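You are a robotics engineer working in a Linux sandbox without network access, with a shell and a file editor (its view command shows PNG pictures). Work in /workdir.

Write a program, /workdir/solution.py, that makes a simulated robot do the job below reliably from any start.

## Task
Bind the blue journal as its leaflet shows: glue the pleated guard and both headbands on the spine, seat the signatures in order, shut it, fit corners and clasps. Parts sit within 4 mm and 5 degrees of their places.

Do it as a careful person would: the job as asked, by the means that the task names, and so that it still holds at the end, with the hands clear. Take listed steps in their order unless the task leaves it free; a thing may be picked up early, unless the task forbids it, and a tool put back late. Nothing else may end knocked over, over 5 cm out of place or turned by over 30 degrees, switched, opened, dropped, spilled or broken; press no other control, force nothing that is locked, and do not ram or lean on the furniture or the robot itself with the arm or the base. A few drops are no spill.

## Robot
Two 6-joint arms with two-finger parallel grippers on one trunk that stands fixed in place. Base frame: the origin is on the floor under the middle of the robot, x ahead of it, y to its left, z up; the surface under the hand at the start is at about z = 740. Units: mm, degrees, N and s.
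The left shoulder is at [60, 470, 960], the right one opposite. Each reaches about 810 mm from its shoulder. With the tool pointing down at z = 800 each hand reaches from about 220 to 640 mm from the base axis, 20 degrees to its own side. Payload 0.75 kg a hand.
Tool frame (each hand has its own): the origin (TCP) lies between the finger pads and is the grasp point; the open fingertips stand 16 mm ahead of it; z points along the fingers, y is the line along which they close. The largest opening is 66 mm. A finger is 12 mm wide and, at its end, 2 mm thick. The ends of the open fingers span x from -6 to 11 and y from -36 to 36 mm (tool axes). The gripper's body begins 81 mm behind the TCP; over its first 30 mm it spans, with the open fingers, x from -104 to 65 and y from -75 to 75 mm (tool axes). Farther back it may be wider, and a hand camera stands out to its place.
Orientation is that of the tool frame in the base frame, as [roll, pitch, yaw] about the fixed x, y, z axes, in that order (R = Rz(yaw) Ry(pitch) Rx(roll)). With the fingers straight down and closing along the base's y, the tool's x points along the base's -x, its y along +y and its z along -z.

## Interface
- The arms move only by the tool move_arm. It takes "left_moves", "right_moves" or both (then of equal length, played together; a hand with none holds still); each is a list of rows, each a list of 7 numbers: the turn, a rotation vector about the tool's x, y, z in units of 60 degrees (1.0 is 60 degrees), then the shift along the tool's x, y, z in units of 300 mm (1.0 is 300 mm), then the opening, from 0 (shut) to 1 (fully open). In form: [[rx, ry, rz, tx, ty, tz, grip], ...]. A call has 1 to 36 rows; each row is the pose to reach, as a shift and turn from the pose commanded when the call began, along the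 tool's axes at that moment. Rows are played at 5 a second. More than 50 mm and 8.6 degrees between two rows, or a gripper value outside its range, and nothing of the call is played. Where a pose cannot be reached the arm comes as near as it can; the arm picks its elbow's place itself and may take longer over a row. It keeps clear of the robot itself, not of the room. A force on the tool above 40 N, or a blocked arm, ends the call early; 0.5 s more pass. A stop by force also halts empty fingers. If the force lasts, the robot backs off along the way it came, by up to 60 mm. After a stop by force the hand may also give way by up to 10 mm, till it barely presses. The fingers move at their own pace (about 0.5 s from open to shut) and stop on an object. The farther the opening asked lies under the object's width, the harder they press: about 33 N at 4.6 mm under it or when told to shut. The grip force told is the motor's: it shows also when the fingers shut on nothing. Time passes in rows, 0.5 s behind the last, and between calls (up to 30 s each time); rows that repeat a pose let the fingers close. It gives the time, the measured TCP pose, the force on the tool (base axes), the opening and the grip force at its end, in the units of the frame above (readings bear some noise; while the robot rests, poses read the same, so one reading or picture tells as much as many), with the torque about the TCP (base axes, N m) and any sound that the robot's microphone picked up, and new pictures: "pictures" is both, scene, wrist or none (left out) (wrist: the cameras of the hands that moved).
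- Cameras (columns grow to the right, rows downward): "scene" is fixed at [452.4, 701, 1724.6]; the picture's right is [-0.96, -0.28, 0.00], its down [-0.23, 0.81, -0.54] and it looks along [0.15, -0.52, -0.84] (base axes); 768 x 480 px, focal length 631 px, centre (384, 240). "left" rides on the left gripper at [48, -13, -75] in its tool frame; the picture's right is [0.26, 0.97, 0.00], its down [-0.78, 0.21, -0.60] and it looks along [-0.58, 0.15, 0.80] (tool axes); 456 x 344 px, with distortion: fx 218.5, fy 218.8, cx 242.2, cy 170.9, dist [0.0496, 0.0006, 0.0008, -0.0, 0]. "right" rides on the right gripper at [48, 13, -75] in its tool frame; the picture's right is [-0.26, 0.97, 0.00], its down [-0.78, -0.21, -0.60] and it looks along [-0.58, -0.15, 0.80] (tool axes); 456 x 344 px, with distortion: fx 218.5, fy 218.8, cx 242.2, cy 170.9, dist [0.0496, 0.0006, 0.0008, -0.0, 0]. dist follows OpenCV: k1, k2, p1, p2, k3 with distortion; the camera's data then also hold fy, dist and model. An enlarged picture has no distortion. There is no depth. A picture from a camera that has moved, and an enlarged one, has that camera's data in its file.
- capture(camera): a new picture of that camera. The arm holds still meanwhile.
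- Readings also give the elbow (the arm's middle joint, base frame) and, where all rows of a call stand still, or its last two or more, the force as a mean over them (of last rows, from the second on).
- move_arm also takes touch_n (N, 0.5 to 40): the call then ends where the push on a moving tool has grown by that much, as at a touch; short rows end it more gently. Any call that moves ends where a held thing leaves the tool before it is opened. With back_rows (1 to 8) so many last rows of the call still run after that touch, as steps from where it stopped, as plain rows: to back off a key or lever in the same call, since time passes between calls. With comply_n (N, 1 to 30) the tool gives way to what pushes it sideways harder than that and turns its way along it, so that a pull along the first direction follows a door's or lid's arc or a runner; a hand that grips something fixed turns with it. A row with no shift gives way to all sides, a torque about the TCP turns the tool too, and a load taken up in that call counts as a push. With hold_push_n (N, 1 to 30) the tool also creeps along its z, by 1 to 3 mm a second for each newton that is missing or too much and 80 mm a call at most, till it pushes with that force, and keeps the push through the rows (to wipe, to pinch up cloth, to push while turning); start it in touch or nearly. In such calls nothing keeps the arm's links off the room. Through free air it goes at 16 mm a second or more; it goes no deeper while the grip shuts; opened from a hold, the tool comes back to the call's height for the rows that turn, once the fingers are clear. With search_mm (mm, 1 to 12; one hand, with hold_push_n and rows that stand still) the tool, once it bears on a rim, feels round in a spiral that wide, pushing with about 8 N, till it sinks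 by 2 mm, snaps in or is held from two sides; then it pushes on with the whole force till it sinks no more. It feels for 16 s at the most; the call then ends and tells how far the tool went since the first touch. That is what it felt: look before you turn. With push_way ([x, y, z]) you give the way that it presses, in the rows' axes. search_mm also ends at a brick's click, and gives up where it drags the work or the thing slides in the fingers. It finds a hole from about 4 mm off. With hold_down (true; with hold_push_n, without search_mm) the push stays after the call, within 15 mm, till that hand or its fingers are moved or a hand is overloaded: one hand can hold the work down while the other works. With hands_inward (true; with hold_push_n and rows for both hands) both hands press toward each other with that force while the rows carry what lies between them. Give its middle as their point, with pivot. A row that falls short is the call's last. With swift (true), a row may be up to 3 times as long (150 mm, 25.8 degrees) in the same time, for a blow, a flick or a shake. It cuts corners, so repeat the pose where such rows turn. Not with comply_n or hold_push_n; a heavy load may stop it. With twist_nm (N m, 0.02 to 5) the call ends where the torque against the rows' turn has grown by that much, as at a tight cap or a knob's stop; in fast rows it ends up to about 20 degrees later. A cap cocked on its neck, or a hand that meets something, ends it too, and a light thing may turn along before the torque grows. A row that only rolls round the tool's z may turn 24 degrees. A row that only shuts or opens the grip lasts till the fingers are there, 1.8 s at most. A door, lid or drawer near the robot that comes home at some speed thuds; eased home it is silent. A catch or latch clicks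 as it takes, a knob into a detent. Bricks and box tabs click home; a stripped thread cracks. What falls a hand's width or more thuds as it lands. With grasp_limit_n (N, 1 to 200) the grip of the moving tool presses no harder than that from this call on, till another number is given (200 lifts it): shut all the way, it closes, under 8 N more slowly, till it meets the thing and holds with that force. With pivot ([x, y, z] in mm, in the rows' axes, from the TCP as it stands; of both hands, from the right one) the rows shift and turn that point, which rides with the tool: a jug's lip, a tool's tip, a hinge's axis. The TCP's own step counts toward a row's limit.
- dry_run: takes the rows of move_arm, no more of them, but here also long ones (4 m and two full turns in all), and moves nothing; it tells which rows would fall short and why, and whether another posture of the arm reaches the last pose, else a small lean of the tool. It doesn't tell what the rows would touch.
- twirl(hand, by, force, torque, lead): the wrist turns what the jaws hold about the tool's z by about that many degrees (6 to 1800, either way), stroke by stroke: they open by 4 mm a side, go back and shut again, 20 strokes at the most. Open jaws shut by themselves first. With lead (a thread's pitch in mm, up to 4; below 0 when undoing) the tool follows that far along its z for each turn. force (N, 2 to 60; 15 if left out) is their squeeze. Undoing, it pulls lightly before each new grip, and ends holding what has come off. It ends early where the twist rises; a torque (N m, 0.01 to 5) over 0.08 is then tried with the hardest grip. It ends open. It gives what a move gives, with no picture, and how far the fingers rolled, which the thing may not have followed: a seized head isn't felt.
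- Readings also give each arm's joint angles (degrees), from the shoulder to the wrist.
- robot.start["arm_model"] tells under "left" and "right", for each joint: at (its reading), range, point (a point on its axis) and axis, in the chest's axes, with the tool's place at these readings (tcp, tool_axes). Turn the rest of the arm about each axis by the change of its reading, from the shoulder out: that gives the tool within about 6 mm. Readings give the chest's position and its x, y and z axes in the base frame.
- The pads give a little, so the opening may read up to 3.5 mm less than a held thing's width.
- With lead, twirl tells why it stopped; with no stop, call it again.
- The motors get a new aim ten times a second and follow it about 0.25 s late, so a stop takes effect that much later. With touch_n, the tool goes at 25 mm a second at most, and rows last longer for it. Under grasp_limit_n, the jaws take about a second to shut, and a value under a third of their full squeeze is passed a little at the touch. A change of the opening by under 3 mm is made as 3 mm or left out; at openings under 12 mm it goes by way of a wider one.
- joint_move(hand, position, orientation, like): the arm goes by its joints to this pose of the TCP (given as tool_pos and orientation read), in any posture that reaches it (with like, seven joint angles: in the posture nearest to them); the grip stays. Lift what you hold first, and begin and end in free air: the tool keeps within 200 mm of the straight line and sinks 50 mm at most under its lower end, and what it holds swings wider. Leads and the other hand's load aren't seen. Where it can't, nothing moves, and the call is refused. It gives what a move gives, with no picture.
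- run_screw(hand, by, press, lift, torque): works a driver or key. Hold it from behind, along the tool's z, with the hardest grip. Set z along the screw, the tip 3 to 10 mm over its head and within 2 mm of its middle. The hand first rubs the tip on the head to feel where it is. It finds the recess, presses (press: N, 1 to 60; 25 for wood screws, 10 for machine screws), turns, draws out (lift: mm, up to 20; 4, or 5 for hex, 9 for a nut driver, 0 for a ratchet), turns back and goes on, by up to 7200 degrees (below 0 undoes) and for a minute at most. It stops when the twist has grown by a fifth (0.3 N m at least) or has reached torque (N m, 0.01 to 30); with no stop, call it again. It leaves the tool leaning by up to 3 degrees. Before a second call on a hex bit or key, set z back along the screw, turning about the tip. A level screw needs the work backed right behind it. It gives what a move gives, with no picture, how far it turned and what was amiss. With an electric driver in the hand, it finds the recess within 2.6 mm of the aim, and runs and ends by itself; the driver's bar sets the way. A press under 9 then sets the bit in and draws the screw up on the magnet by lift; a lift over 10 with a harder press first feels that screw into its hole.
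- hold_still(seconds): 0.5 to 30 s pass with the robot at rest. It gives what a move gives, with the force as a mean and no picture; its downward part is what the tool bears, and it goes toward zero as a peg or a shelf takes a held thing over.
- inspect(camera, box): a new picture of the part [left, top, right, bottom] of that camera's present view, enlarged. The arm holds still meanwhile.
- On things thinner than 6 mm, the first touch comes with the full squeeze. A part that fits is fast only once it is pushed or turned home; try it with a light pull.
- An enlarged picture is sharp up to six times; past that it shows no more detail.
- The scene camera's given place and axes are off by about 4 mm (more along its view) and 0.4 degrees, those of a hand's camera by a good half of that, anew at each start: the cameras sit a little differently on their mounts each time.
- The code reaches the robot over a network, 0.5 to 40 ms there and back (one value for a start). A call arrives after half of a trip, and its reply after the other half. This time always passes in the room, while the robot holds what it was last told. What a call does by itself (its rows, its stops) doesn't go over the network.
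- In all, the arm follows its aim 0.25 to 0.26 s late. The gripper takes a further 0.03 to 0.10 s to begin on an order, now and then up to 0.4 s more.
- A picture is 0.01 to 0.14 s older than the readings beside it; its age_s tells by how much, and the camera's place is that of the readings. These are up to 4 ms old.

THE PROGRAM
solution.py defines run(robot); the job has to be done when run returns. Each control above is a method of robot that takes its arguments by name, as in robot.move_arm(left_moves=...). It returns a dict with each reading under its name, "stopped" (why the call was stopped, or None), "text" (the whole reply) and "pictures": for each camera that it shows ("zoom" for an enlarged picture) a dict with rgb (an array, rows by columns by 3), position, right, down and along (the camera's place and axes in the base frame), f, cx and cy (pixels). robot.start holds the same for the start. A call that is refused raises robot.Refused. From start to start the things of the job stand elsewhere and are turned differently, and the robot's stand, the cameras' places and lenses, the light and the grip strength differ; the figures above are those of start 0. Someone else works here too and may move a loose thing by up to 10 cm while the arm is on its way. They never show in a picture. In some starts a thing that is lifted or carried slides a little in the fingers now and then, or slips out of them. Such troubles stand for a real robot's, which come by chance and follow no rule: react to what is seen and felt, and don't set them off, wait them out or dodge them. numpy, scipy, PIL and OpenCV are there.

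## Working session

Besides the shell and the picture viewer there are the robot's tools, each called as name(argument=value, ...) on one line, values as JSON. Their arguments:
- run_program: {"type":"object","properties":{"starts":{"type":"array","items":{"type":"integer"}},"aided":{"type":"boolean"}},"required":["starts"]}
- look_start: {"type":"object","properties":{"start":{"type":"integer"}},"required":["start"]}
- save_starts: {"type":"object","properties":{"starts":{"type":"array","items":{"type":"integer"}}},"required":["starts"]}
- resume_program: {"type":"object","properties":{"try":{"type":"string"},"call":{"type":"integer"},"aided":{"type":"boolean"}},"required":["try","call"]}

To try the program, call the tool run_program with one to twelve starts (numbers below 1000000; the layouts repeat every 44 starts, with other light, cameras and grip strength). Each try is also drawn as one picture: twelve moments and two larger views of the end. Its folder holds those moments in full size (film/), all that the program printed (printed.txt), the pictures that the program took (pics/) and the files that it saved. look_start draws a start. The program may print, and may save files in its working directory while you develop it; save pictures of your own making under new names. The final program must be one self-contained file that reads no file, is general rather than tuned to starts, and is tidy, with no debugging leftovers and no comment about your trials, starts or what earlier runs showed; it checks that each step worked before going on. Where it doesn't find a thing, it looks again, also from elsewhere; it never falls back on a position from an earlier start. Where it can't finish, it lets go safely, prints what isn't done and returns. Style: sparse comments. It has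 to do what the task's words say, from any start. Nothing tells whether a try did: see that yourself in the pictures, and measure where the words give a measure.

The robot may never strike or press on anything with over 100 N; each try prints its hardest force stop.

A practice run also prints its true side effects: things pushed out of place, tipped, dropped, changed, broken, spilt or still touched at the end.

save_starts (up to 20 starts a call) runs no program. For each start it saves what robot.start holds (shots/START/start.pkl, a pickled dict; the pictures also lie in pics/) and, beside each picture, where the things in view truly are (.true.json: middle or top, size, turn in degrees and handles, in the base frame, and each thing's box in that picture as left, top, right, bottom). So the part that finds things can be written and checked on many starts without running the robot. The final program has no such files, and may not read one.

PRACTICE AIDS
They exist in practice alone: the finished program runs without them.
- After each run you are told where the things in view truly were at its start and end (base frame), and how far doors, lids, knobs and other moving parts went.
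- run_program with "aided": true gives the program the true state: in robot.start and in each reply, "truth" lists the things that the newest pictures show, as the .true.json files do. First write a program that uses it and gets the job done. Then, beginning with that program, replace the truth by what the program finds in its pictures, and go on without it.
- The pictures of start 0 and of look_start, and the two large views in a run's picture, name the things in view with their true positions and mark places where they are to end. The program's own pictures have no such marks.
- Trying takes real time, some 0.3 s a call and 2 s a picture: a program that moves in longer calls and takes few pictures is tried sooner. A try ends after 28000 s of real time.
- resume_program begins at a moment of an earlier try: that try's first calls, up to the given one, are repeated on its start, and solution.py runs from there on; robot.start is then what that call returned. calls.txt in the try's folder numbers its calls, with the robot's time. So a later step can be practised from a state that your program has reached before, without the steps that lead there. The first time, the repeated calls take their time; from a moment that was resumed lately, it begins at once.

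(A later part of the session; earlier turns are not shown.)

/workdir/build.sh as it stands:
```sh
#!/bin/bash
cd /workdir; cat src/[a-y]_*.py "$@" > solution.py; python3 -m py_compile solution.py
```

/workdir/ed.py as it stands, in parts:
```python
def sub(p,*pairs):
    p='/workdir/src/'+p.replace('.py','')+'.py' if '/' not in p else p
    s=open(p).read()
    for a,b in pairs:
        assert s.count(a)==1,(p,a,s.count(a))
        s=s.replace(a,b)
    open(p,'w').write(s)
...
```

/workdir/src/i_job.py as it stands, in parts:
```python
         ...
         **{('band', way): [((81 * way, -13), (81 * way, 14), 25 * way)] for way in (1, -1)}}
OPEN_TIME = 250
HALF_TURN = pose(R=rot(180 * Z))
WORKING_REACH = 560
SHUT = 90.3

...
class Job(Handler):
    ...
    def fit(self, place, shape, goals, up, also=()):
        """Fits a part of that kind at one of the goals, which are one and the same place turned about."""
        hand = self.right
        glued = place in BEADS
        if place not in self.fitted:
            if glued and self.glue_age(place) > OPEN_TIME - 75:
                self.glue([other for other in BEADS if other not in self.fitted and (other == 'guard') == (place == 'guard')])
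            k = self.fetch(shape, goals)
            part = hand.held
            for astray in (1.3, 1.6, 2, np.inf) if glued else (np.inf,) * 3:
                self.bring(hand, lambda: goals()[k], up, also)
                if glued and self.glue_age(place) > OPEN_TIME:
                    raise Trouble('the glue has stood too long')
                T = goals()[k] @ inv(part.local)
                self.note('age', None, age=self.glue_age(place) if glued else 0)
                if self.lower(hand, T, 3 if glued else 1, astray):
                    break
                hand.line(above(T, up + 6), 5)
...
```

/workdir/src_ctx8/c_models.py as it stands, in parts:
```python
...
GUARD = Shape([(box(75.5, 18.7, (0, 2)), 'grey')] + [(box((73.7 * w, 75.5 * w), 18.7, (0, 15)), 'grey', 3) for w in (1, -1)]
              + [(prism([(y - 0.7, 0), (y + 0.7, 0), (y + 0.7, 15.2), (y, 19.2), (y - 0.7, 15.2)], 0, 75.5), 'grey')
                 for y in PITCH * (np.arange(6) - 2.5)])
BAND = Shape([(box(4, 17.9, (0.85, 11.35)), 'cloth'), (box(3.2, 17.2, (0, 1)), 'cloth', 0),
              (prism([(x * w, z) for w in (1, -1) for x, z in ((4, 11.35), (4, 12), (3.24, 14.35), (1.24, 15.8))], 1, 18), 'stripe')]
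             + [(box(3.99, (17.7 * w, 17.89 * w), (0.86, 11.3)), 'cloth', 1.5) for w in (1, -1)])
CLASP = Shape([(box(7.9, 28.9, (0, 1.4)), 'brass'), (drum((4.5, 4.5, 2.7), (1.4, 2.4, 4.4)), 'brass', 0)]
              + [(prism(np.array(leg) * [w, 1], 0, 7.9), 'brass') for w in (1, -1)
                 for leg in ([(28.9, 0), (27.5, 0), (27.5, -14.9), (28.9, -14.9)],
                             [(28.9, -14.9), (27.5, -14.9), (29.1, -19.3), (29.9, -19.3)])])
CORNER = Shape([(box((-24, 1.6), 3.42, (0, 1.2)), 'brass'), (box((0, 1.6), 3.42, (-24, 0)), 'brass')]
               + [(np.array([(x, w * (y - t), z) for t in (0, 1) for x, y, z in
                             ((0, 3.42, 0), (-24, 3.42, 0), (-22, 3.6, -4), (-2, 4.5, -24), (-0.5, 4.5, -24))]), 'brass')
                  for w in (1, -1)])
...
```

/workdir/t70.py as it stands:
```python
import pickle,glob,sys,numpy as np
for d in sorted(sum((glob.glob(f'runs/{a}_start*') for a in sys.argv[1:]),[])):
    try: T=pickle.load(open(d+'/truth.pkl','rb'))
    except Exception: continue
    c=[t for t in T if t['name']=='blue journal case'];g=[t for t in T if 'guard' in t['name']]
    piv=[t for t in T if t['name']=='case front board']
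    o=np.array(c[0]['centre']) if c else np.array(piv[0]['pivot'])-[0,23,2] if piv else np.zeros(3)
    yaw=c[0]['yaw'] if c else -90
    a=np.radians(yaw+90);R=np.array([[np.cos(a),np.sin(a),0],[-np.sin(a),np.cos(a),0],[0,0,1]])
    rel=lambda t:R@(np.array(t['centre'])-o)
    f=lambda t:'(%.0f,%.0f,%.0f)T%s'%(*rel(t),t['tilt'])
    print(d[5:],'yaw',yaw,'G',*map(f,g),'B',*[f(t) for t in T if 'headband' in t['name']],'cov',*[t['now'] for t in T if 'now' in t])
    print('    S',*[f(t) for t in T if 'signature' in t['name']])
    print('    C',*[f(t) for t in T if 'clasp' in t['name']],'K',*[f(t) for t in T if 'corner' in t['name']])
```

```bash
cd /workdir && cat > e7.py <<'EOF'
from ed import *
sub('i_job', """OPEN_TIME = 250
""", """OPEN_TIME = 250
# How far a part may drift aside on its way down, try by try.
ASTRAY = {GUARD: (1.3, 1.6, 2, np.inf), BAND: (2, 2.5, np.inf), CLASP: (np.inf,) * 3, CORNER: (np.inf,) * 3}
""")
sub('i_job', "for astray in (1.3, 1.6, 2, np.inf) if glued else (np.inf,) * 3:", "for astray in ASTRAY[shape]:")
EOF
cat ed.py; python3 e7.py && ./build.sh dbg.py && cp -r src src_ctx9 && python3 t21.py | head -40
```

```text
def sub(p,*pairs):
    p='/workdir/src/'+p.replace('.py','')+'.py' if '/' not in p else p
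    s=open(p).read()
    for a,b in pairs:
        assert s.count(a)==1,(p,a,s.count(a))
        s=s.replace(a,b)
    open(p,'w').write(s)
def cut(p,a,b,new):
    p='/workdir/src/'+p.replace('.py','')+'.py' if '/' not in p else p
    s=open(p).read();i=s.index(a);j=s.index(b,i) if b else len(s)
    open(p,'w').write(s[:i]+new+s[j:])Traceback (most recent call last):
  File "/workdir/e7.py", line 2, in <module>
    sub('i_job', """OPEN_TIME = 250
    ~~~^^^^^^^^^^^^^^^^^^^^^^^^^^^^
    """, """OPEN_TIME = 250
    ^^^^^^^^^^^^^^^^^^^^^^^
    # How far a part may drift aside on its way down, try by try.
    ^^^^^^^^^^^^^^^^^^^^^^^^^^^^^^^^^^^^^^^^^^^^^^^^^^^^^^^^^^^^^
    ASTRAY = {GUARD: (1.3, 1.6, 2, np.inf), BAND: (2, 2.5, np.inf), CLASP: (np.inf,) * 3, CORNER: (np.inf,) * 3}
    ^^^^^^^^^^^^^^^^^^^^^^^^^^^^^^^^^^^^^^^^^^^^^^^^^^^^^^^^^^^^^^^^^^^^^^^^^^^^^^^^^^^^^^^^^^^^^^^^^^^^^^^^^^^^
    """)
    ^^^^
  File "/workdir/ed.py", line 4, in sub
    for a,b in pairs:
        ^^^
ValueError: too many values to unpack (expected 2)
```

```bash
cd /workdir && cat > e7.py <<'EOF'
from ed import *
sub('i_job', ("""OPEN_TIME = 250
""", """OPEN_TIME = 250
# How far a part may drift aside on its way down, try by try.
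ASTRAY = {GUARD: (1.3, 1.6, 2, np.inf), BAND: (2, 2.5, np.inf), CLASP: (np.inf,) * 3, CORNER: (np.inf,) * 3}
"""), ("for astray in (1.3, 1.6, 2, np.inf) if glued else (np.inf,) * 3:", "for astray in ASTRAY[shape]:"))
EOF
python3 e7.py && ./build.sh dbg.py && cp -r src src_ctx9; tail -5 solution.py
```

```text
    finally: dump()
AIDED=[0]
def run(robot):
    AIDED[0]='truth' in robot.start
    finish(Job(Proxy(robot)))
```

run_program(starts=[49,61,72,45,55,75,48,62,64,65], aided=true)

```text
start 49: the program ran to its end; ended at 1614 s after 1340 calls; force stops 0; side effects: none; picture: runs/047_start49/film.png
truly, at the start (base frame, mm): pleated guard middle [294.0, 178.0, 757.0], turned -1.0 degrees; striped headband middle [445.0, -225.0, 756.0], turned 6.0 degrees; striped headband middle [571.0, -193.0, 756.0], turned 67.0 degrees; red tabbed signature middle [442.0, 389.0, 800.0], turned -90.0 degrees; yellow tabbed signature middle [442.0, 313.0, 800.0], turned -90.0 degrees; green tabbed signature middle [442.0, 465.0, 800.0], turned -90.0 degrees; blue tabbed signature middle [442.0, 351.0, 800.0], turned -90.0 degrees; purple tabbed signature middle [442.0, 427.0, 800.0], turned -90.0 degrees; brass corner middle [391.0, -170.0, 776.0], turned -90.0 degrees; brass corner middle [323.0, -170.0, 776.0], turned 90.0 degrees; brass corner middle [391.0, -230.0, 776.0], turned -90.0 degrees; brass corner middle [323.0, -230.0, 776.0], turned 90.0 degrees; brass clasp middle [357.0, -85.0, 760.0], turned -86.0 degrees; brass clasp middle [307.0, -85.0, 760.0], turned -95.0 degrees; case back board middle [452.0, 36.0, 772.0], turned to -0.0 degrees (shut 90.0, open 0.0); nozzle glue bottle middle [517.0, -220.0, 813.0], turned -90.0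 degrees
truly, at the end (base frame, mm): pleated guard middle [455.0, 115.0, 783.0], turned -89.0 degrees; striped headband middle [373.0, 116.0, 782.0], turned -89.0 degrees; red tabbed signature middle [454.0, 129.0, 829.0], turned -89.0 degrees; yellow tabbed signature middle [454.0, 122.0, 829.0], turned -89.0 degrees; green tabbed signature middle [454.0, 115.0, 829.0], turned -89.0 degrees; blue tabbed signature middle [454.0, 108.0, 829.0], turned -89.0 degrees; purple tabbed signature middle [455.0, 101.0, 829.0], turned -89.0 degrees; brass corner middle [379.0, 137.0, 874.0], turned 91.0 degrees; brass corner middle [528.0, 140.0, 874.0], turned -89.0 degrees; brass corner middle [529.0, 94.0, 874.0], turned -89.0 degrees; brass corner middle [379.0, 91.0, 874.0], turned 91.0 degrees; brass clasp middle [487.0, 118.0, 879.0], turned 91.0 degrees; brass clasp middle [423.0, 116.0, 879.0], turned 91.0 degrees; nozzle glue bottle middle [519.0, -222.0, 813.0], turned -89.0 degrees; case front board middle [454.0, 140.0, 830.0], turned to 90.7 degrees (shut 90.0, open 0.0); case back board middle [455.0, 92.0, 830.0], turned to 91.5 degrees (shut 90.0, open 0.0)
truly, parts that move: case back board turns from 90 (shut) to 0 (open) degrees: -0 at the start, -0 to 92 on the way, 91.5 at the end; case front board turns from 90 (shut) to 0 (open) degrees: -0 at the start, -0 to 91.3 on the way, 90.7 at the end
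The journal is bound.

start 61: the program ran to its end; ended at 1567 s after 1347 calls; force stops 0; side effects: none; picture: runs/047_start61/film.png
truly, at the start (base frame, mm): pleated guard middle [362.0, -33.0, 757.0], turned 166.0 degrees; striped headband middle [344.0, -301.0, 756.0], turned -161.0 degrees; striped headband middle [627.0, -236.0, 755.0], turned 180.0 degrees; red tabbed signature middle [492.0, 289.0, 800.0], turned -90.0 degrees; yellow tabbed signature middle [492.0, 213.0, 800.0], turned -90.0 degrees; green tabbed signature middle [492.0, 365.0, 800.0], turned -90.0 degrees; blue tabbed signature middle [492.0, 251.0, 800.0], turned -90.0 degrees; purple tabbed signature middle [492.0, 327.0, 800.0], turned -90.0 degrees; brass corner middle [441.0, -270.0, 776.0], turned -90.0 degrees; brass corner middle [373.0, -270.0, 776.0], turned 90.0 degrees; brass corner middle [441.0, -330.0, 776.0], turned -90.0 degrees; brass corner middle [373.0, -330.0, 776.0], turned 90.0 degrees; brass clasp middle [530.0, -178.0, 760.0], turned 164.0 degrees; brass clasp middle [357.0, -185.0, 760.0], turned -95.0 degrees; case back board middle [502.0, -64.0, 772.0], turned to -0.0 degrees (shut 90.0, open 0.0); blue journal case middle [502.0, 15.0, 772.0], turned -90.0 degrees
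truly, at the end (base frame, mm): pleated guard middle [504.0, 18.0, 784.0], turned -89.0 degrees; striped headband middle [421.0, 17.0, 782.0], turned -89.0 degrees; red tabbed signature middle [503.0, 32.0, 831.0], turned -89.0 degrees; yellow tabbed signature middle [503.0, 25.0, 831.0], turned -89.0 degrees; green tabbed signature middle [503.0, 18.0, 830.0], turned -89.0 degrees; blue tabbed signature middle [503.0, 10.0, 830.0], turned -89.0 degrees; purple tabbed signature middle [503.0, 3.0, 830.0], turned -89.0 degrees; brass corner middle [577.0, 43.0, 874.0], turned -89.0 degrees; brass corner middle [428.0, 41.0, 874.0], turned 91.0 degrees; brass corner middle [429.0, -8.0, 874.0], turned 90.0 degrees; brass corner middle [578.0, -5.0, 874.0], turned -90.0 degrees; brass clasp middle [471.0, 18.0, 879.0], turned -89.0 degrees; brass clasp middle [535.0, 19.0, 879.0], turned 91.0 degrees; case front board middle [503.0, 42.0, 830.0], turned to 89.9 degrees (shut 90.0, open 0.0); nozzle glue bottle middle [568.0, -320.0, 813.0], turned -90.0 degrees; case back board middle [503.0, -7.0, 830.0], turned to 90.7 degrees (shut 90.0, open 0.0)
truly, parts that move: case back board turns from 90 (shut) to 0 (open) degrees: -0 at the start, -0 to 91 on the way, 90.7 at the end; case front board turns from 90 (shut) to 0 (open) degrees: -0 at the start, -0 to 91.4 on the way, 89.9 at the end
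The journal is bound.

start 72: the program ran to its end; ended at 1775 s after 1413 calls; force stops 0; side effects: none; picture: runs/047_start72/film.png
truly, at the start (base frame, mm): pleated guard middle [680.0, -150.0, 756.0], turned 175.0 degrees; striped headband middle [433.0, -365.0, 756.0], turned 38.0 degrees; striped headband middle [700.0, -281.0, 748.0], turned -92.0 degrees; red tabbed signature middle [542.0, 289.0, 800.0], turned -90.0 degrees; yellow tabbed signature middle [542.0, 213.0, 800.0], turned -90.0 degrees; green tabbed signature middle [542.0, 365.0, 800.0], turned -90.0 degrees; blue tabbed signature middle [542.0, 251.0, 800.0], turned -90.0 degrees; purple tabbed signature middle [542.0, 327.0, 800.0], turned -90.0 degrees; brass corner middle [491.0, -270.0, 776.0], turned -90.0 degrees; brass corner middle [423.0, -270.0, 776.0], turned 90.0 degrees; brass corner middle [491.0, -330.0, 776.0], turned -90.0 degrees; brass corner middle [423.0, -330.0, 776.0], turned 90.0 degrees; brass clasp middle [466.0, -188.0, 760.0], turned 104.0 degrees; brass clasp middle [407.0, -185.0, 760.0], turned -95.0 degrees; case front board middle [552.0, 94.0, 772.0], turned to -0.0 degrees (shut 90.0, open 0.0); blue journal case middle [552.0, 15.0, 772.0], turned -90.0 degrees
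truly, at the end (base frame, mm): pleated guard middle [553.0, 15.0, 784.0], turned -90.0 degrees; striped headband middle [470.0, 15.0, 782.0], turned -90.0 degrees; red tabbed signature middle [553.0, 26.0, 830.0], turned -90.0 degrees; yellow tabbed signature middle [553.0, 19.0, 830.0], turned -90.0 degrees; green tabbed signature middle [552.0, 12.0, 830.0], turned -90.0 degrees; blue tabbed signature middle [553.0, 5.0, 830.0], turned -90.0 degrees; purple tabbed signature middle [554.0, -1.0, 830.0], turned -90.0 degrees; brass corner middle [478.0, 39.0, 874.0], turned 90.0 degrees; brass corner middle [627.0, 39.0, 874.0], turned -89.0 degrees; brass corner middle [627.0, -7.0, 874.0], turned -89.0 degrees; brass corner middle [477.0, -8.0, 874.0], turned 90.0 degrees; brass clasp middle [584.0, 17.0, 879.0], turned -90.0 degrees; brass clasp middle [521.0, 17.0, 879.0], turned 90.0 degrees; case front board middle [553.0, 39.0, 830.0], turned to 90.7 degrees (shut 90.0, open 0.0)
truly, parts that move: case front board turns from 90 (shut) to 0 (open) degrees: -0 at the start, -0 to 90.7 on the way, 90.7 at the end; case back board turns from 90 (shut) to 0 (open) degrees: -0 at the start, -0 to 92 on the way, 91.1 at the end
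The journal is bound.

start 45: the program ran to its end; ended at 1674 s after 1339 calls; force stops 0; side effects: none; picture: runs/047_start45/film.png
truly, at the start (base frame, mm): pleated guard middle [527.0, -120.0, 757.0], turned -88.0 degrees; striped headband middle [472.0, -336.0, 753.0], turned 83.0 degrees; striped headband middle [511.0, -335.0, 753.0], turned -99.0 degrees; red tabbed signature middle [492.0, 339.0, 800.0], turned -90.0 degrees; yellow tabbed signature middle [492.0, 263.0, 800.0], turned -90.0 degrees; green tabbed signature middle [492.0, 415.0, 800.0], turned -90.0 degrees; blue tabbed signature middle [492.0, 301.0, 800.0], turned -90.0 degrees; purple tabbed signature middle [492.0, 377.0, 800.0], turned -90.0 degrees; brass corner middle [441.0, -220.0, 776.0], turned -90.0 degrees; brass corner middle [373.0, -220.0, 776.0], turned 90.0 degrees; brass corner middle [441.0, -280.0, 776.0], turned -90.0 degrees; brass corner middle [373.0, -280.0, 776.0], turned 90.0 degrees; brass clasp middle [407.0, -135.0, 760.0], turned -86.0 degrees; brass clasp middle [357.0, -135.0, 760.0], turned -95.0 degrees; case back board middle [502.0, -14.0, 772.0], turned to -0.0 degrees (shut 90.0, open 0.0); nozzle glue bottle middle [567.0, -270.0, 813.0], turned -90.0 degrees
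truly, at the end (base frame, mm): pleated guard middle [505.0, 65.0, 784.0], turned -88.0 degrees; striped headband middle [423.0, 62.0, 782.0], turned 92.0 degrees; red tabbed signature middle [504.0, 79.0, 830.0], turned -88.0 degrees; yellow tabbed signature middle [504.0, 72.0, 830.0], turned -88.0 degrees; green tabbed signature middle [504.0, 64.0, 830.0], turned -88.0 degrees; blue tabbed signature middle [505.0, 57.0, 830.0], turned -88.0 degrees; purple tabbed signature middle [506.0, 50.0, 830.0], turned -88.0 degrees; brass corner middle [428.0, 86.0, 874.0], turned 92.0 degrees; brass corner middle [578.0, 91.0, 874.0], turned -88.0 degrees; brass corner middle [579.0, 45.0, 874.0], turned -88.0 degrees; brass corner middle [429.0, 40.0, 874.0], turned 92.0 degrees; brass clasp middle [471.0, 67.0, 879.0], turned 92.0 degrees; brass clasp middle [536.0, 68.0, 879.0], turned 93.0 degrees; nozzle glue bottle middle [569.0, -270.0, 813.0], turned -90.0 degrees; case front board middle [503.0, 89.0, 830.0], turned to 91.0 degrees (shut 90.0, open 0.0); case back board middle [504.0, 42.0, 830.0], turned to 91.6 degrees (shut 90.0, open 0.0)
truly, parts that move: case back board turns from 90 (shut) to 0 (open) degrees: -0 at the start, -0 to 92 on the way, 91.6 at the end; case front board turns from 90 (shut) to 0 (open) degrees: -0 at the start, -0 to 92 on the way, 91 at the end
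The journal is bound.

start 55: the program ran to its end; ended at 1734 s after 1409 calls; force stops 0; side effects: none; picture: runs/047_start55/film.png
truly, at the start (base frame, mm): pleated guard middle [577.0, -70.0, 757.0], turned -88.0 degrees; striped headband middle [693.0, -196.0, 744.0], turned 122.0 degrees; striped headband middle [564.0, -214.0, 756.0], turned 137.0 degrees; red tabbed signature middle [542.0, 389.0, 800.0], turned -90.0 degrees; yellow tabbed signature middle [542.0, 313.0, 800.0], turned -90.0 degrees; green tabbed signature middle [542.0, 465.0, 800.0], turned -90.0 degrees; blue tabbed signature middle [542.0, 351.0, 800.0], turned -90.0 degrees; purple tabbed signature middle [542.0, 427.0, 800.0], turned -90.0 degrees; brass corner middle [491.0, -170.0, 776.0], turned -90.0 degrees; brass corner middle [423.0, -170.0, 776.0], turned 90.0 degrees; brass corner middle [491.0, -230.0, 776.0], turned -90.0 degrees; brass corner middle [423.0, -230.0, 776.0], turned 90.0 degrees; brass clasp middle [457.0, -85.0, 760.0], turned -86.0 degrees; brass clasp middle [407.0, -85.0, 760.0], turned -95.0 degrees; case back board middle [552.0, 36.0, 772.0], turned to -0.0 degrees (shut 90.0, open 0.0); nozzle glue bottle middle [617.0, -220.0, 813.0], turned -90.0 degrees
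truly, at the end (base frame, mm): pleated guard middle [551.0, 118.0, 784.0], turned 91.0 degrees; striped headband middle [466.0, 117.0, 783.0], turned -89.0 degrees; red tabbed signature middle [550.0, 129.0, 830.0], turned -89.0 degrees; yellow tabbed signature middle [550.0, 123.0, 830.0], turned -89.0 degrees; green tabbed signature middle [551.0, 115.0, 830.0], turned -89.0 degrees; blue tabbed signature middle [550.0, 109.0, 830.0], turned -89.0 degrees; purple tabbed signature middle [551.0, 102.0, 830.0], turned -89.0 degrees; brass corner middle [475.0, 139.0, 874.0], turned 91.0 degrees; brass corner middle [625.0, 142.0, 874.0], turned -89.0 degrees; brass corner middle [625.0, 95.0, 874.0], turned -89.0 degrees; brass corner middle [475.0, 92.0, 874.0], turned 91.0 degrees; brass clasp middle [582.0, 119.0, 879.0], turned 91.0 degrees; brass clasp middle [519.0, 116.0, 879.0], turned 91.0 degrees; case front board middle [550.0, 142.0, 830.0], turned to 92.0 degrees (shut 90.0, open 0.0); nozzle glue bottle middle [619.0, -219.0, 813.0], turned -90.0 degrees; case back board middle [551.0, 93.0, 830.0], turned to 89.7 degrees (shut 90.0, open 0.0)
truly, parts that move: case back board turns from 90 (shut) to 0 (open) degrees: -0 at the start, -0.2 to 92 on the way, 89.7 at the end; case front board turns from 90 (shut) to 0 (open) degrees: -0 at the start, -0 to 92 on the way, 92 at the end
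The journal is bound.

start 75: the program ran to its end; ended at 1555 s after 1325 calls; force stops 0; side effects: none; picture: runs/047_start75/film.png
truly, at the start (base frame, mm): pleated guard middle [527.0, -120.0, 757.0], turned -88.0 degrees; striped headband middle [331.0, -331.0, 744.0], turned -50.0 degrees; red tabbed signature middle [492.0, 339.0, 800.0], turned -90.0 degrees; yellow tabbed signature middle [492.0, 263.0, 800.0], turned -90.0 degrees; green tabbed signature middle [492.0, 415.0, 800.0], turned -90.0 degrees; blue tabbed signature middle [492.0, 301.0, 800.0], turned -90.0 degrees; purple tabbed signature middle [492.0, 377.0, 800.0], turned -90.0 degrees; brass corner middle [442.0, -220.0, 776.0], turned -90.0 degrees; brass corner middle [373.0, -220.0, 776.0], turned 90.0 degrees; brass corner middle [442.0, -280.0, 776.0], turned -90.0 degrees; brass corner middle [373.0, -280.0, 776.0], turned 90.0 degrees; brass clasp middle [407.0, -135.0, 760.0], turned -86.0 degrees; brass clasp middle [357.0, -135.0, 760.0], turned -95.0 degrees; case front board middle [502.0, 144.0, 772.0], turned to -0.0 degrees (shut 90.0, open 0.0); blue journal case middle [502.0, 65.0, 772.0], turned -90.0 degrees; nozzle glue bottle middle [567.0, -270.0, 813.0], turned -90.0 degrees
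truly, at the end (base frame, mm): pleated guard middle [504.0, 64.0, 784.0], turned -89.0 degrees; striped headband middle [421.0, 63.0, 782.0], turned -89.0 degrees; red tabbed signature middle [503.0, 78.0, 830.0], turned -89.0 degrees; yellow tabbed signature middle [503.0, 70.0, 830.0], turned -89.0 degrees; green tabbed signature middle [503.0, 63.0, 830.0], turned -89.0 degrees; blue tabbed signature middle [504.0, 56.0, 830.0], turned -89.0 degrees; purple tabbed signature middle [504.0, 49.0, 830.0], turned -89.0 degrees; brass corner middle [578.0, 89.0, 874.0], turned -89.0 degrees; brass corner middle [428.0, 87.0, 874.0], turned 91.0 degrees; brass corner middle [429.0, 38.0, 874.0], turned 91.0 degrees; brass corner middle [578.0, 41.0, 874.0], turned -89.0 degrees; brass clasp middle [535.0, 66.0, 879.0], turned 91.0 degrees; brass clasp middle [471.0, 64.0, 879.0], turned 91.0 degrees; nozzle glue bottle middle [569.0, -272.0, 813.0], turned -90.0 degrees; case front board middle [503.0, 88.0, 830.0], turned to 90.6 degrees (shut 90.0, open 0.0); case back board middle [504.0, 39.0, 830.0], turned to 90.7 degrees (shut 90.0, open 0.0)
truly, parts that move: case front board turns from 90 (shut) to 0 (open) degrees: -0 at the start, -0 to 90.7 on the way, 90.6 at the end; case back board turns from 90 (shut) to 0 (open) degrees: -0 at the start, -0 to 91.2 on the way, 90.7 at the end
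The journal is bound.

start 48: the program ran to its end; ended at 1590 s after 1362 calls; force stops 0; side effects: none; picture: runs/047_start48/film.png
truly, at the start (base frame, mm): pleated guard middle [527.0, -70.0, 757.0], turned -88.0 degrees; striped headband middle [499.0, -185.0, 756.0], turned 135.0 degrees; striped headband middle [534.0, -141.0, 756.0], turned -148.0 degrees; red tabbed signature middle [492.0, 389.0, 800.0], turned -90.0 degrees; yellow tabbed signature middle [492.0, 313.0, 800.0], turned -90.0 degrees; green tabbed signature middle [492.0, 465.0, 800.0], turned -90.0 degrees; blue tabbed signature middle [492.0, 351.0, 800.0], turned -90.0 degrees; purple tabbed signature middle [492.0, 427.0, 800.0], turned -90.0 degrees; brass corner middle [441.0, -170.0, 776.0], turned -90.0 degrees; brass corner middle [373.0, -170.0, 776.0], turned 90.0 degrees; brass corner middle [373.0, -230.0, 776.0], turned 90.0 degrees; brass clasp middle [407.0, -85.0, 760.0], turned -86.0 degrees; brass clasp middle [345.0, -103.0, 756.0], turned -27.0 degrees; case back board middle [502.0, 36.0, 772.0], turned to -0.0 degrees (shut 90.0, open 0.0); case front board middle [502.0, 194.0, 772.0], turned to -0.0 degrees (shut 90.0, open 0.0); nozzle glue bottle middle [567.0, -220.0, 813.0], turned -90.0 degrees
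truly, at the end (base frame, mm): pleated guard middle [503.0, 117.0, 784.0], turned -90.0 degrees; striped headband middle [421.0, 118.0, 782.0], turned 90.0 degrees; red tabbed signature middle [502.0, 134.0, 829.0], turned -90.0 degrees; yellow tabbed signature middle [503.0, 127.0, 830.0], turned -90.0 degrees; green tabbed signature middle [502.0, 120.0, 830.0], turned -90.0 degrees; blue tabbed signature middle [503.0, 113.0, 830.0], turned -90.0 degrees; purple tabbed signature middle [503.0, 106.0, 830.0], turned -90.0 degrees; brass corner middle [427.0, 143.0, 874.0], turned 91.0 degrees; brass corner middle [578.0, 144.0, 874.0], turned -90.0 degrees; brass corner middle [428.0, 95.0, 874.0], turned 90.0 degrees; brass corner middle [578.0, 95.0, 874.0], turned -90.0 degrees; brass clasp middle [536.0, 121.0, 879.0], turned 91.0 degrees; brass clasp middle [471.0, 120.0, 879.0], turned -90.0 degrees; nozzle glue bottle middle [568.0, -217.0, 813.0], turned -82.0 degrees; case front board middle [503.0, 144.0, 830.0], turned to 90.1 degrees (shut 90.0, open 0.0); case back board middle [503.0, 95.0, 830.0], turned to 90.8 degrees (shut 90.0, open 0.0)
truly, parts that move: case back board turns from 90 (shut) to 0 (open) degrees: -0 at the start, -0 to 91 on the way, 90.8 at the end; case front board turns from 90 (shut) to 0 (open) degrees: -0 at the start, -0 to 90.8 on the way, 90.1 at the end
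The journal is bound.

start 62: the program ran to its end; ended at 1723 s after 1440 calls; force stops 0; side effects: none; picture: runs/047_start62/film.png
truly, at the start (base frame, mm): pleated guard middle [577.0, -70.0, 757.0], turned -88.0 degrees; striped headband middle [690.0, -163.0, 752.0], turned 176.0 degrees; striped headband middle [591.0, -291.0, 744.0], turned 152.0 degrees; red tabbed signature middle [542.0, 389.0, 800.0], turned -90.0 degrees; yellow tabbed signature middle [542.0, 313.0, 800.0], turned -90.0 degrees; green tabbed signature middle [542.0, 465.0, 800.0], turned -90.0 degrees; blue tabbed signature middle [542.0, 351.0, 800.0], turned -90.0 degrees; purple tabbed signature middle [542.0, 427.0, 800.0], turned -90.0 degrees; brass corner middle [491.0, -170.0, 776.0], turned -90.0 degrees; brass corner middle [423.0, -170.0, 776.0], turned 90.0 degrees; brass corner middle [491.0, -230.0, 776.0], turned -90.0 degrees; brass corner middle [423.0, -230.0, 776.0], turned 90.0 degrees; brass clasp middle [457.0, -85.0, 760.0], turned -86.0 degrees; brass clasp middle [407.0, -85.0, 760.0], turned -95.0 degrees; case back board middle [552.0, 36.0, 772.0], turned to -0.0 degrees (shut 90.0, open 0.0); case front board middle [552.0, 194.0, 772.0], turned to -0.0 degrees (shut 90.0, open 0.0)
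truly, at the end (base frame, mm): red tabbed signature middle [554.0, 135.0, 830.0], turned -90.0 degrees; yellow tabbed signature middle [553.0, 129.0, 830.0], turned -90.0 degrees; green tabbed signature middle [554.0, 120.0, 830.0], turned -90.0 degrees; blue tabbed signature middle [553.0, 113.0, 830.0], turned -90.0 degrees; purple tabbed signature middle [553.0, 106.0, 830.0], turned -90.0 degrees; brass corner middle [478.0, 145.0, 874.0], turned 91.0 degrees; brass corner middle [627.0, 145.0, 874.0], turned -90.0 degrees; brass corner middle [627.0, 98.0, 874.0], turned -90.0 degrees; brass corner middle [477.0, 97.0, 874.0], turned 91.0 degrees; brass clasp middle [520.0, 121.0, 879.0], turned 90.0 degrees; brass clasp middle [586.0, 121.0, 879.0], turned 90.0 degrees; case front board middle [553.0, 147.0, 830.0], turned to 91.3 degrees (shut 90.0, open 0.0); nozzle glue bottle middle [616.0, -215.0, 813.0], turned -91.0 degrees; case back board middle [553.0, 98.0, 830.0], turned to 89.8 degrees (shut 90.0, open 0.0); binding board middle [532.0, 120.0, 767.0], turned -90.0 degrees
truly, parts that move: case back board turns from 90 (shut) to 0 (open) degrees: -0 at the start, -0 to 90.2 on the way, 89.8 at the end; case front board turns from 90 (shut) to 0 (open) degrees: -0 at the start, -0 to 91.6 on the way, 91.3 at the end
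The journal is bound.

start 64: the program ran to its end; ended at 1847 s after 1548 calls; force stops 0; side effects: none; picture: runs/047_start64/film.png
truly, at the start (base frame, mm): pleated guard middle [527.0, -20.0, 757.0], turned -88.0 degrees; striped headband middle [493.0, -85.0, 756.0], turned -171.0 degrees; striped headband middle [642.0, -153.0, 744.0], turned 64.0 degrees; red tabbed signature middle [492.0, 439.0, 800.0], turned -90.0 degrees; yellow tabbed signature middle [492.0, 363.0, 800.0], turned -90.0 degrees; green tabbed signature middle [492.0, 515.0, 800.0], turned -90.0 degrees; blue tabbed signature middle [492.0, 401.0, 800.0], turned -90.0 degrees; purple tabbed signature middle [492.0, 477.0, 800.0], turned -90.0 degrees; brass corner middle [441.0, -120.0, 776.0], turned -90.0 degrees; brass corner middle [373.0, -120.0, 776.0], turned 90.0 degrees; brass corner middle [441.0, -180.0, 776.0], turned -90.0 degrees; brass corner middle [373.0, -180.0, 776.0], turned 90.0 degrees; brass clasp middle [407.0, -35.0, 760.0], turned -86.0 degrees; brass clasp middle [357.0, -35.0, 760.0], turned -95.0 degrees; nozzle glue bottle middle [567.0, -170.0, 813.0], turned -90.0 degrees; case back board middle [502.0, 86.0, 772.0], turned to -0.0 degrees (shut 90.0, open 0.0)
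truly, at the end (base frame, mm): striped headband middle [423.0, 162.0, 782.0], turned -88.0 degrees; striped headband middle [588.0, 169.0, 782.0], turned 91.0 degrees; red tabbed signature middle [505.0, 179.0, 830.0], turned -89.0 degrees; yellow tabbed signature middle [505.0, 171.0, 830.0], turned -89.0 degrees; green tabbed signature middle [505.0, 163.0, 830.0], turned -89.0 degrees; blue tabbed signature middle [505.0, 157.0, 830.0], turned -89.0 degrees; purple tabbed signature middle [506.0, 150.0, 830.0], turned -89.0 degrees; brass corner middle [429.0, 189.0, 874.0], turned 92.0 degrees; brass corner middle [578.0, 194.0, 874.0], turned -88.0 degrees; brass corner middle [430.0, 141.0, 874.0], turned 92.0 degrees; brass corner middle [580.0, 146.0, 874.0], turned -88.0 degrees; brass clasp middle [472.0, 167.0, 879.0], turned 92.0 degrees; brass clasp middle [536.0, 169.0, 879.0], turned 92.0 degrees; case front board middle [504.0, 191.0, 830.0], turned to 88.9 degrees (shut 90.0, open 0.0); case back board middle [505.0, 142.0, 830.0], turned to 92.0 degrees (shut 90.0, open 0.0); nozzle glue bottle middle [569.0, -170.0, 813.0], turned -90.0 degrees
truly, parts that move: case back board turns from 90 (shut) to 0 (open) degrees: -0 at the start, -1.2 to 92 on the way, 92 at the end; case front board turns from 90 (shut) to 0 (open) degrees: -0 at the start, -0 to 90.2 on the way, 88.9 at the end
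The journal is bound.

start 65: the program ran to its end; ended at 1445 s after 1249 calls; force stops 0; side effects: none; picture: runs/047_start65/film.png
truly, at the start (base frame, mm): pleated guard middle [477.0, -70.0, 757.0], turned -88.0 degrees; striped headband middle [277.0, -216.0, 752.0], turned 163.0 degrees; striped headband middle [389.0, -257.0, 756.0], turned -4.0 degrees; red tabbed signature middle [442.0, 389.0, 800.0], turned -90.0 degrees; yellow tabbed signature middle [442.0, 313.0, 800.0], turned -90.0 degrees; green tabbed signature middle [442.0, 465.0, 800.0], turned -90.0 degrees; blue tabbed signature middle [442.0, 351.0, 800.0], turned -90.0 degrees; purple tabbed signature middle [442.0, 427.0, 800.0], turned -90.0 degrees; brass corner middle [392.0, -170.0, 776.0], turned -90.0 degrees; brass corner middle [323.0, -170.0, 776.0], turned 90.0 degrees; brass corner middle [392.0, -230.0, 776.0], turned -90.0 degrees; brass corner middle [323.0, -230.0, 776.0], turned 90.0 degrees; brass clasp middle [357.0, -85.0, 760.0], turned -86.0 degrees; brass clasp middle [307.0, -85.0, 760.0], turned -95.0 degrees; case front board middle [452.0, 194.0, 772.0], turned to -0.0 degrees (shut 90.0, open 0.0); blue journal case middle [452.0, 115.0, 772.0], turned -90.0 degrees
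truly, at the end (base frame, mm): striped headband middle [375.0, 115.0, 782.0], turned 91.0 degrees; red tabbed signature middle [457.0, 130.0, 830.0], turned -89.0 degrees; yellow tabbed signature middle [457.0, 122.0, 830.0], turned -89.0 degrees; green tabbed signature middle [457.0, 115.0, 830.0], turned -89.0 degrees; blue tabbed signature middle [456.0, 108.0, 830.0], turned -89.0 degrees; purple tabbed signature middle [456.0, 101.0, 830.0], turned -89.0 degrees; brass corner middle [381.0, 139.0, 874.0], turned 91.0 degrees; brass corner middle [530.0, 141.0, 874.0], turned -90.0 degrees; brass corner middle [531.0, 93.0, 874.0], turned -89.0 degrees; brass corner middle [380.0, 90.0, 874.0], turned 91.0 degrees; brass clasp middle [424.0, 116.0, 879.0], turned 91.0 degrees; brass clasp middle [488.0, 117.0, 879.0], turned 91.0 degrees; case front board middle [456.0, 140.0, 830.0], turned to 90.4 degrees (shut 90.0, open 0.0); case back board middle [456.0, 91.0, 830.0], turned to 90.3 degrees (shut 90.0, open 0.0); black collar middle [545.0, -465.0, 746.0], turned -90.0 degrees; blue journal case middle [456.0, 116.0, 772.0], turned -89.0 degrees
truly, parts that move: case front board turns from 90 (shut) to 0 (open) degrees: -0 at the start, -0 to 90.4 on the way, 90.4 at the end; case back board turns from 90 (shut) to 0 (open) degrees: -0 at the start, -0 to 90.8 on the way, 90.3 at the end
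The journal is bound.
```

```bash
cd /workdir; python3 t70.py 047; for s in 49 61 72 45 55 75 48 62 64 65; do echo "--- $s"; ./ltr $s 150 14; done
```

```text
047_start45 yaw -90 G (2,0,12)T0 B (84,3,10)T0 (-80,-3,10)T0 cov 91.0 91.6
    S (1,14,58)T0 (1,7,58)T1 (1,-1,58)T1 (2,-8,58)T0 (3,-15,58)T1
    C (-32,2,107)T0 (33,3,107)T0 K (-75,21,102)T1 (75,26,102)T1 (76,-20,102)T2 (-74,-25,102)T2
047_start48 yaw -90 G (0,-2,12)T0 B (-82,-1,10)T0 (82,0,10)T0 cov 90.1 90.8
    S (-1,15,57)T3 (0,8,58)T3 (-1,1,58)T3 (0,-6,58)T3 (0,-13,58)T3
    C (33,2,107)T0 (-32,1,107)T0 K (-76,24,102)T0 (75,25,102)T0 (-75,-24,102)T1 (75,-24,102)T1
047_start49 yaw -90 G (1,-1,11)T0 B (83,0,10)T0 (-81,0,10)T0 cov 90.7 91.5
    S (0,13,57)T0 (0,6,57)T0 (0,-1,57)T0 (0,-8,57)T0 (1,-15,57)T0
    C (33,2,107)T0 (-31,0,107)T0 K (-75,21,102)T1 (74,24,102)T1 (75,-22,102)T2 (-75,-25,102)T2
047_start55 yaw -90 G (1,-1,12)T1 B (84,1,10)T0 (-84,-2,11)T0 cov 92.0 89.7
    S (0,10,58)T4 (0,4,58)T2 (1,-4,58)T4 (0,-10,58)T2 (1,-17,58)T1
    C (32,0,107)T0 (-31,-3,107)T0 K (-75,20,102)T2 (75,23,102)T2 (75,-24,102)T0 (-75,-27,102)T0
047_start61 yaw -90 G (1,1,12)T0 B (-82,0,10)T0 (82,0,10)T0 cov 89.9 90.7
    S (0,15,59)T0 (0,8,59)T0 (0,1,58)T0 (0,-7,58)T0 (0,-14,58)T0
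    C (-32,1,107)T0 (32,2,107)T0 K (74,26,102)T0 (-75,24,102)T0 (-74,-25,102)T1 (75,-22,102)T1
047_start62 yaw -90 G (2,0,12)T1 B (-81,0,10)T0 (83,0,10)T0 cov 91.3 89.8
    S (1,12,58)T4 (0,6,58)T2 (1,-3,58)T4 (0,-10,58)T4 (0,-17,58)T4
    C (-33,-2,107)T0 (33,-2,107)T0 K (-75,22,102)T1 (74,22,102)T1 (74,-25,102)T0 (-76,-26,102)T0
047_start64 yaw -90 G (2,0,12)T0 B (-81,-3,10)T0 (84,4,10)T0 cov 88.9 92.0
    S (1,14,58)T0 (1,6,58)T0 (1,-2,58)T1 (1,-8,58)T0 (2,-15,58)T0
    C (-32,2,107)T0 (32,4,107)T0 K (-75,24,102)T1 (74,29,102)T1 (-74,-24,102)T2 (76,-19,102)T2
047_start65 yaw -89.0 G (-0,-1,12)T0 B (-81,0,10)T0 (82,-0,10)T0 cov 90.4 90.3
    S (1,14,58)T0 (1,6,58)T0 (1,-1,58)T0 (-0,-8,58)T0 (-0,-15,58)T0
    C (-32,1,107)T0 (32,0,107)T0 K (-75,24,102)T0 (74,24,102)T0 (75,-24,102)T0 (-76,-25,102)T0
047_start72 yaw -90 G (0,0,12)T1 B (-83,0,10)T0 (82,0,10)T0 cov 90.7
    S (0,11,58)T4 (0,4,58)T4 (-1,-3,58)T4 (0,-10,58)T4 (1,-16,58)T2
    C (31,2,107)T0 (-32,2,107)T0 K (-75,24,102)T1 (74,24,102)T1 (74,-22,102)T1 (-76,-23,102)T1
047_start75 yaw -90 G (1,0,12)T0 B (85,1,10)T0 (-82,-1,10)T0 cov 90.6 90.7
    S (0,14,58)T0 (0,6,58)T0 (0,-1,58)T0 (1,-8,58)T0 (1,-15,58)T0
    C (32,2,107)T0 (-32,0,107)T0 K (75,25,102)T1 (-75,23,102)T1 (-74,-26,102)T1 (75,-23,102)T1
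--- 49
== 15 a clasp call 950 clock 1158 cpu 169
  STRAYED what=clasp was=0.24 now=0.79
--- 61
--- 72
== 4 a headband call 337 clock 433 cpu 62
  STRAYED what=pleated guard was=0.52 now=0.65
== 19 a corner call 1218 clock 1503 cpu 152
  STRAYED what=front board was=0.52 now=0.66
--- 45
== 1 tidying the parts call 19 clock 12 cpu 3
  STRAYED what=headband was=0.42 now=0.65
  STRAYED what=headband was=0.55 now=0.80
== 19 a corner call 1188 clock 1463 cpu 156
  STRAYED what=corner was=0.56 now=0.77
--- 55
== 4 a headband call 369 clock 490 cpu 84
  STRAYED what=pleated guard was=0.55 now=0.68
--- 75
== 1 tidying the parts call 19 clock 12 cpu 3
Trouble: the headband is not where it was
--- 48
== 3 the pleated guard call 134 clock 175 cpu 
  at set_down:1634 < put_away:1869 < glue:1900 < fit:1939 < fit_guard:1973
Trouble: the glue bottle cannot be set down there
== 3 the pleated guard call 259 clock 324 cpu 
  at set_down:1634 < put_away:1869 < fetch:1875 < fit:1940 < fit_guard:1973
Trouble: the glue bottle cannot be set down there
== 3 the pleated guard call 289 clock 354 cpu 
  STRAYED what=glue bottle was=0.59 now=0.75
--- 62
== 1 tidying the parts call 19 clock 12 cpu 3
  STRAYED what=headband was=0.39 now=0.61
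== 10 the purple signature call 813 clock 941 
  at seat:2038
Trouble: the purple signature does not sit right
--- 64
== 3 the pleated guard call 158 clock 226 cpu 
  GONE share=0.16 n=114 what=headband est=[379.9 -249.0 755.9][0 0] true=[378.0 -247.0 756.0]y-171T0
  at set_down:1634 < put_away:1869 < glue:1900 < fit:1939 < fit_guard:1973
Trouble: the glue bottle cannot be set down there
== 3 the pleated guard call 292 clock 397 cpu 
  at set_down:1634 < put_away:1869 < fetch:1875 < fit:1940 < fit_guard:1973
Trouble: the glue bottle cannot be set down there
== 3 the pleated guard call 328 clock 434 cpu 
  at set_down:1634 < put_away:1869 < fetch:1875 < fit:1940 < fit_guard:1973
Trouble: the glue bottle cannot be set down there
== 16 a corner call 1154 clock 1363 cpu 155
  at get_to:1107 < travel:1112 < reach_for:1545 < take:1526 < fetch:1883 < fit:1940
Trouble: the right arm fell short on its way
== 17 a corner call 1233 clock 1456 cpu 162
--- 65
== 4 a headband call 258 clock 306 cpu 45
  STRAYED what=pleated guard was=0.55 now=0.72
```

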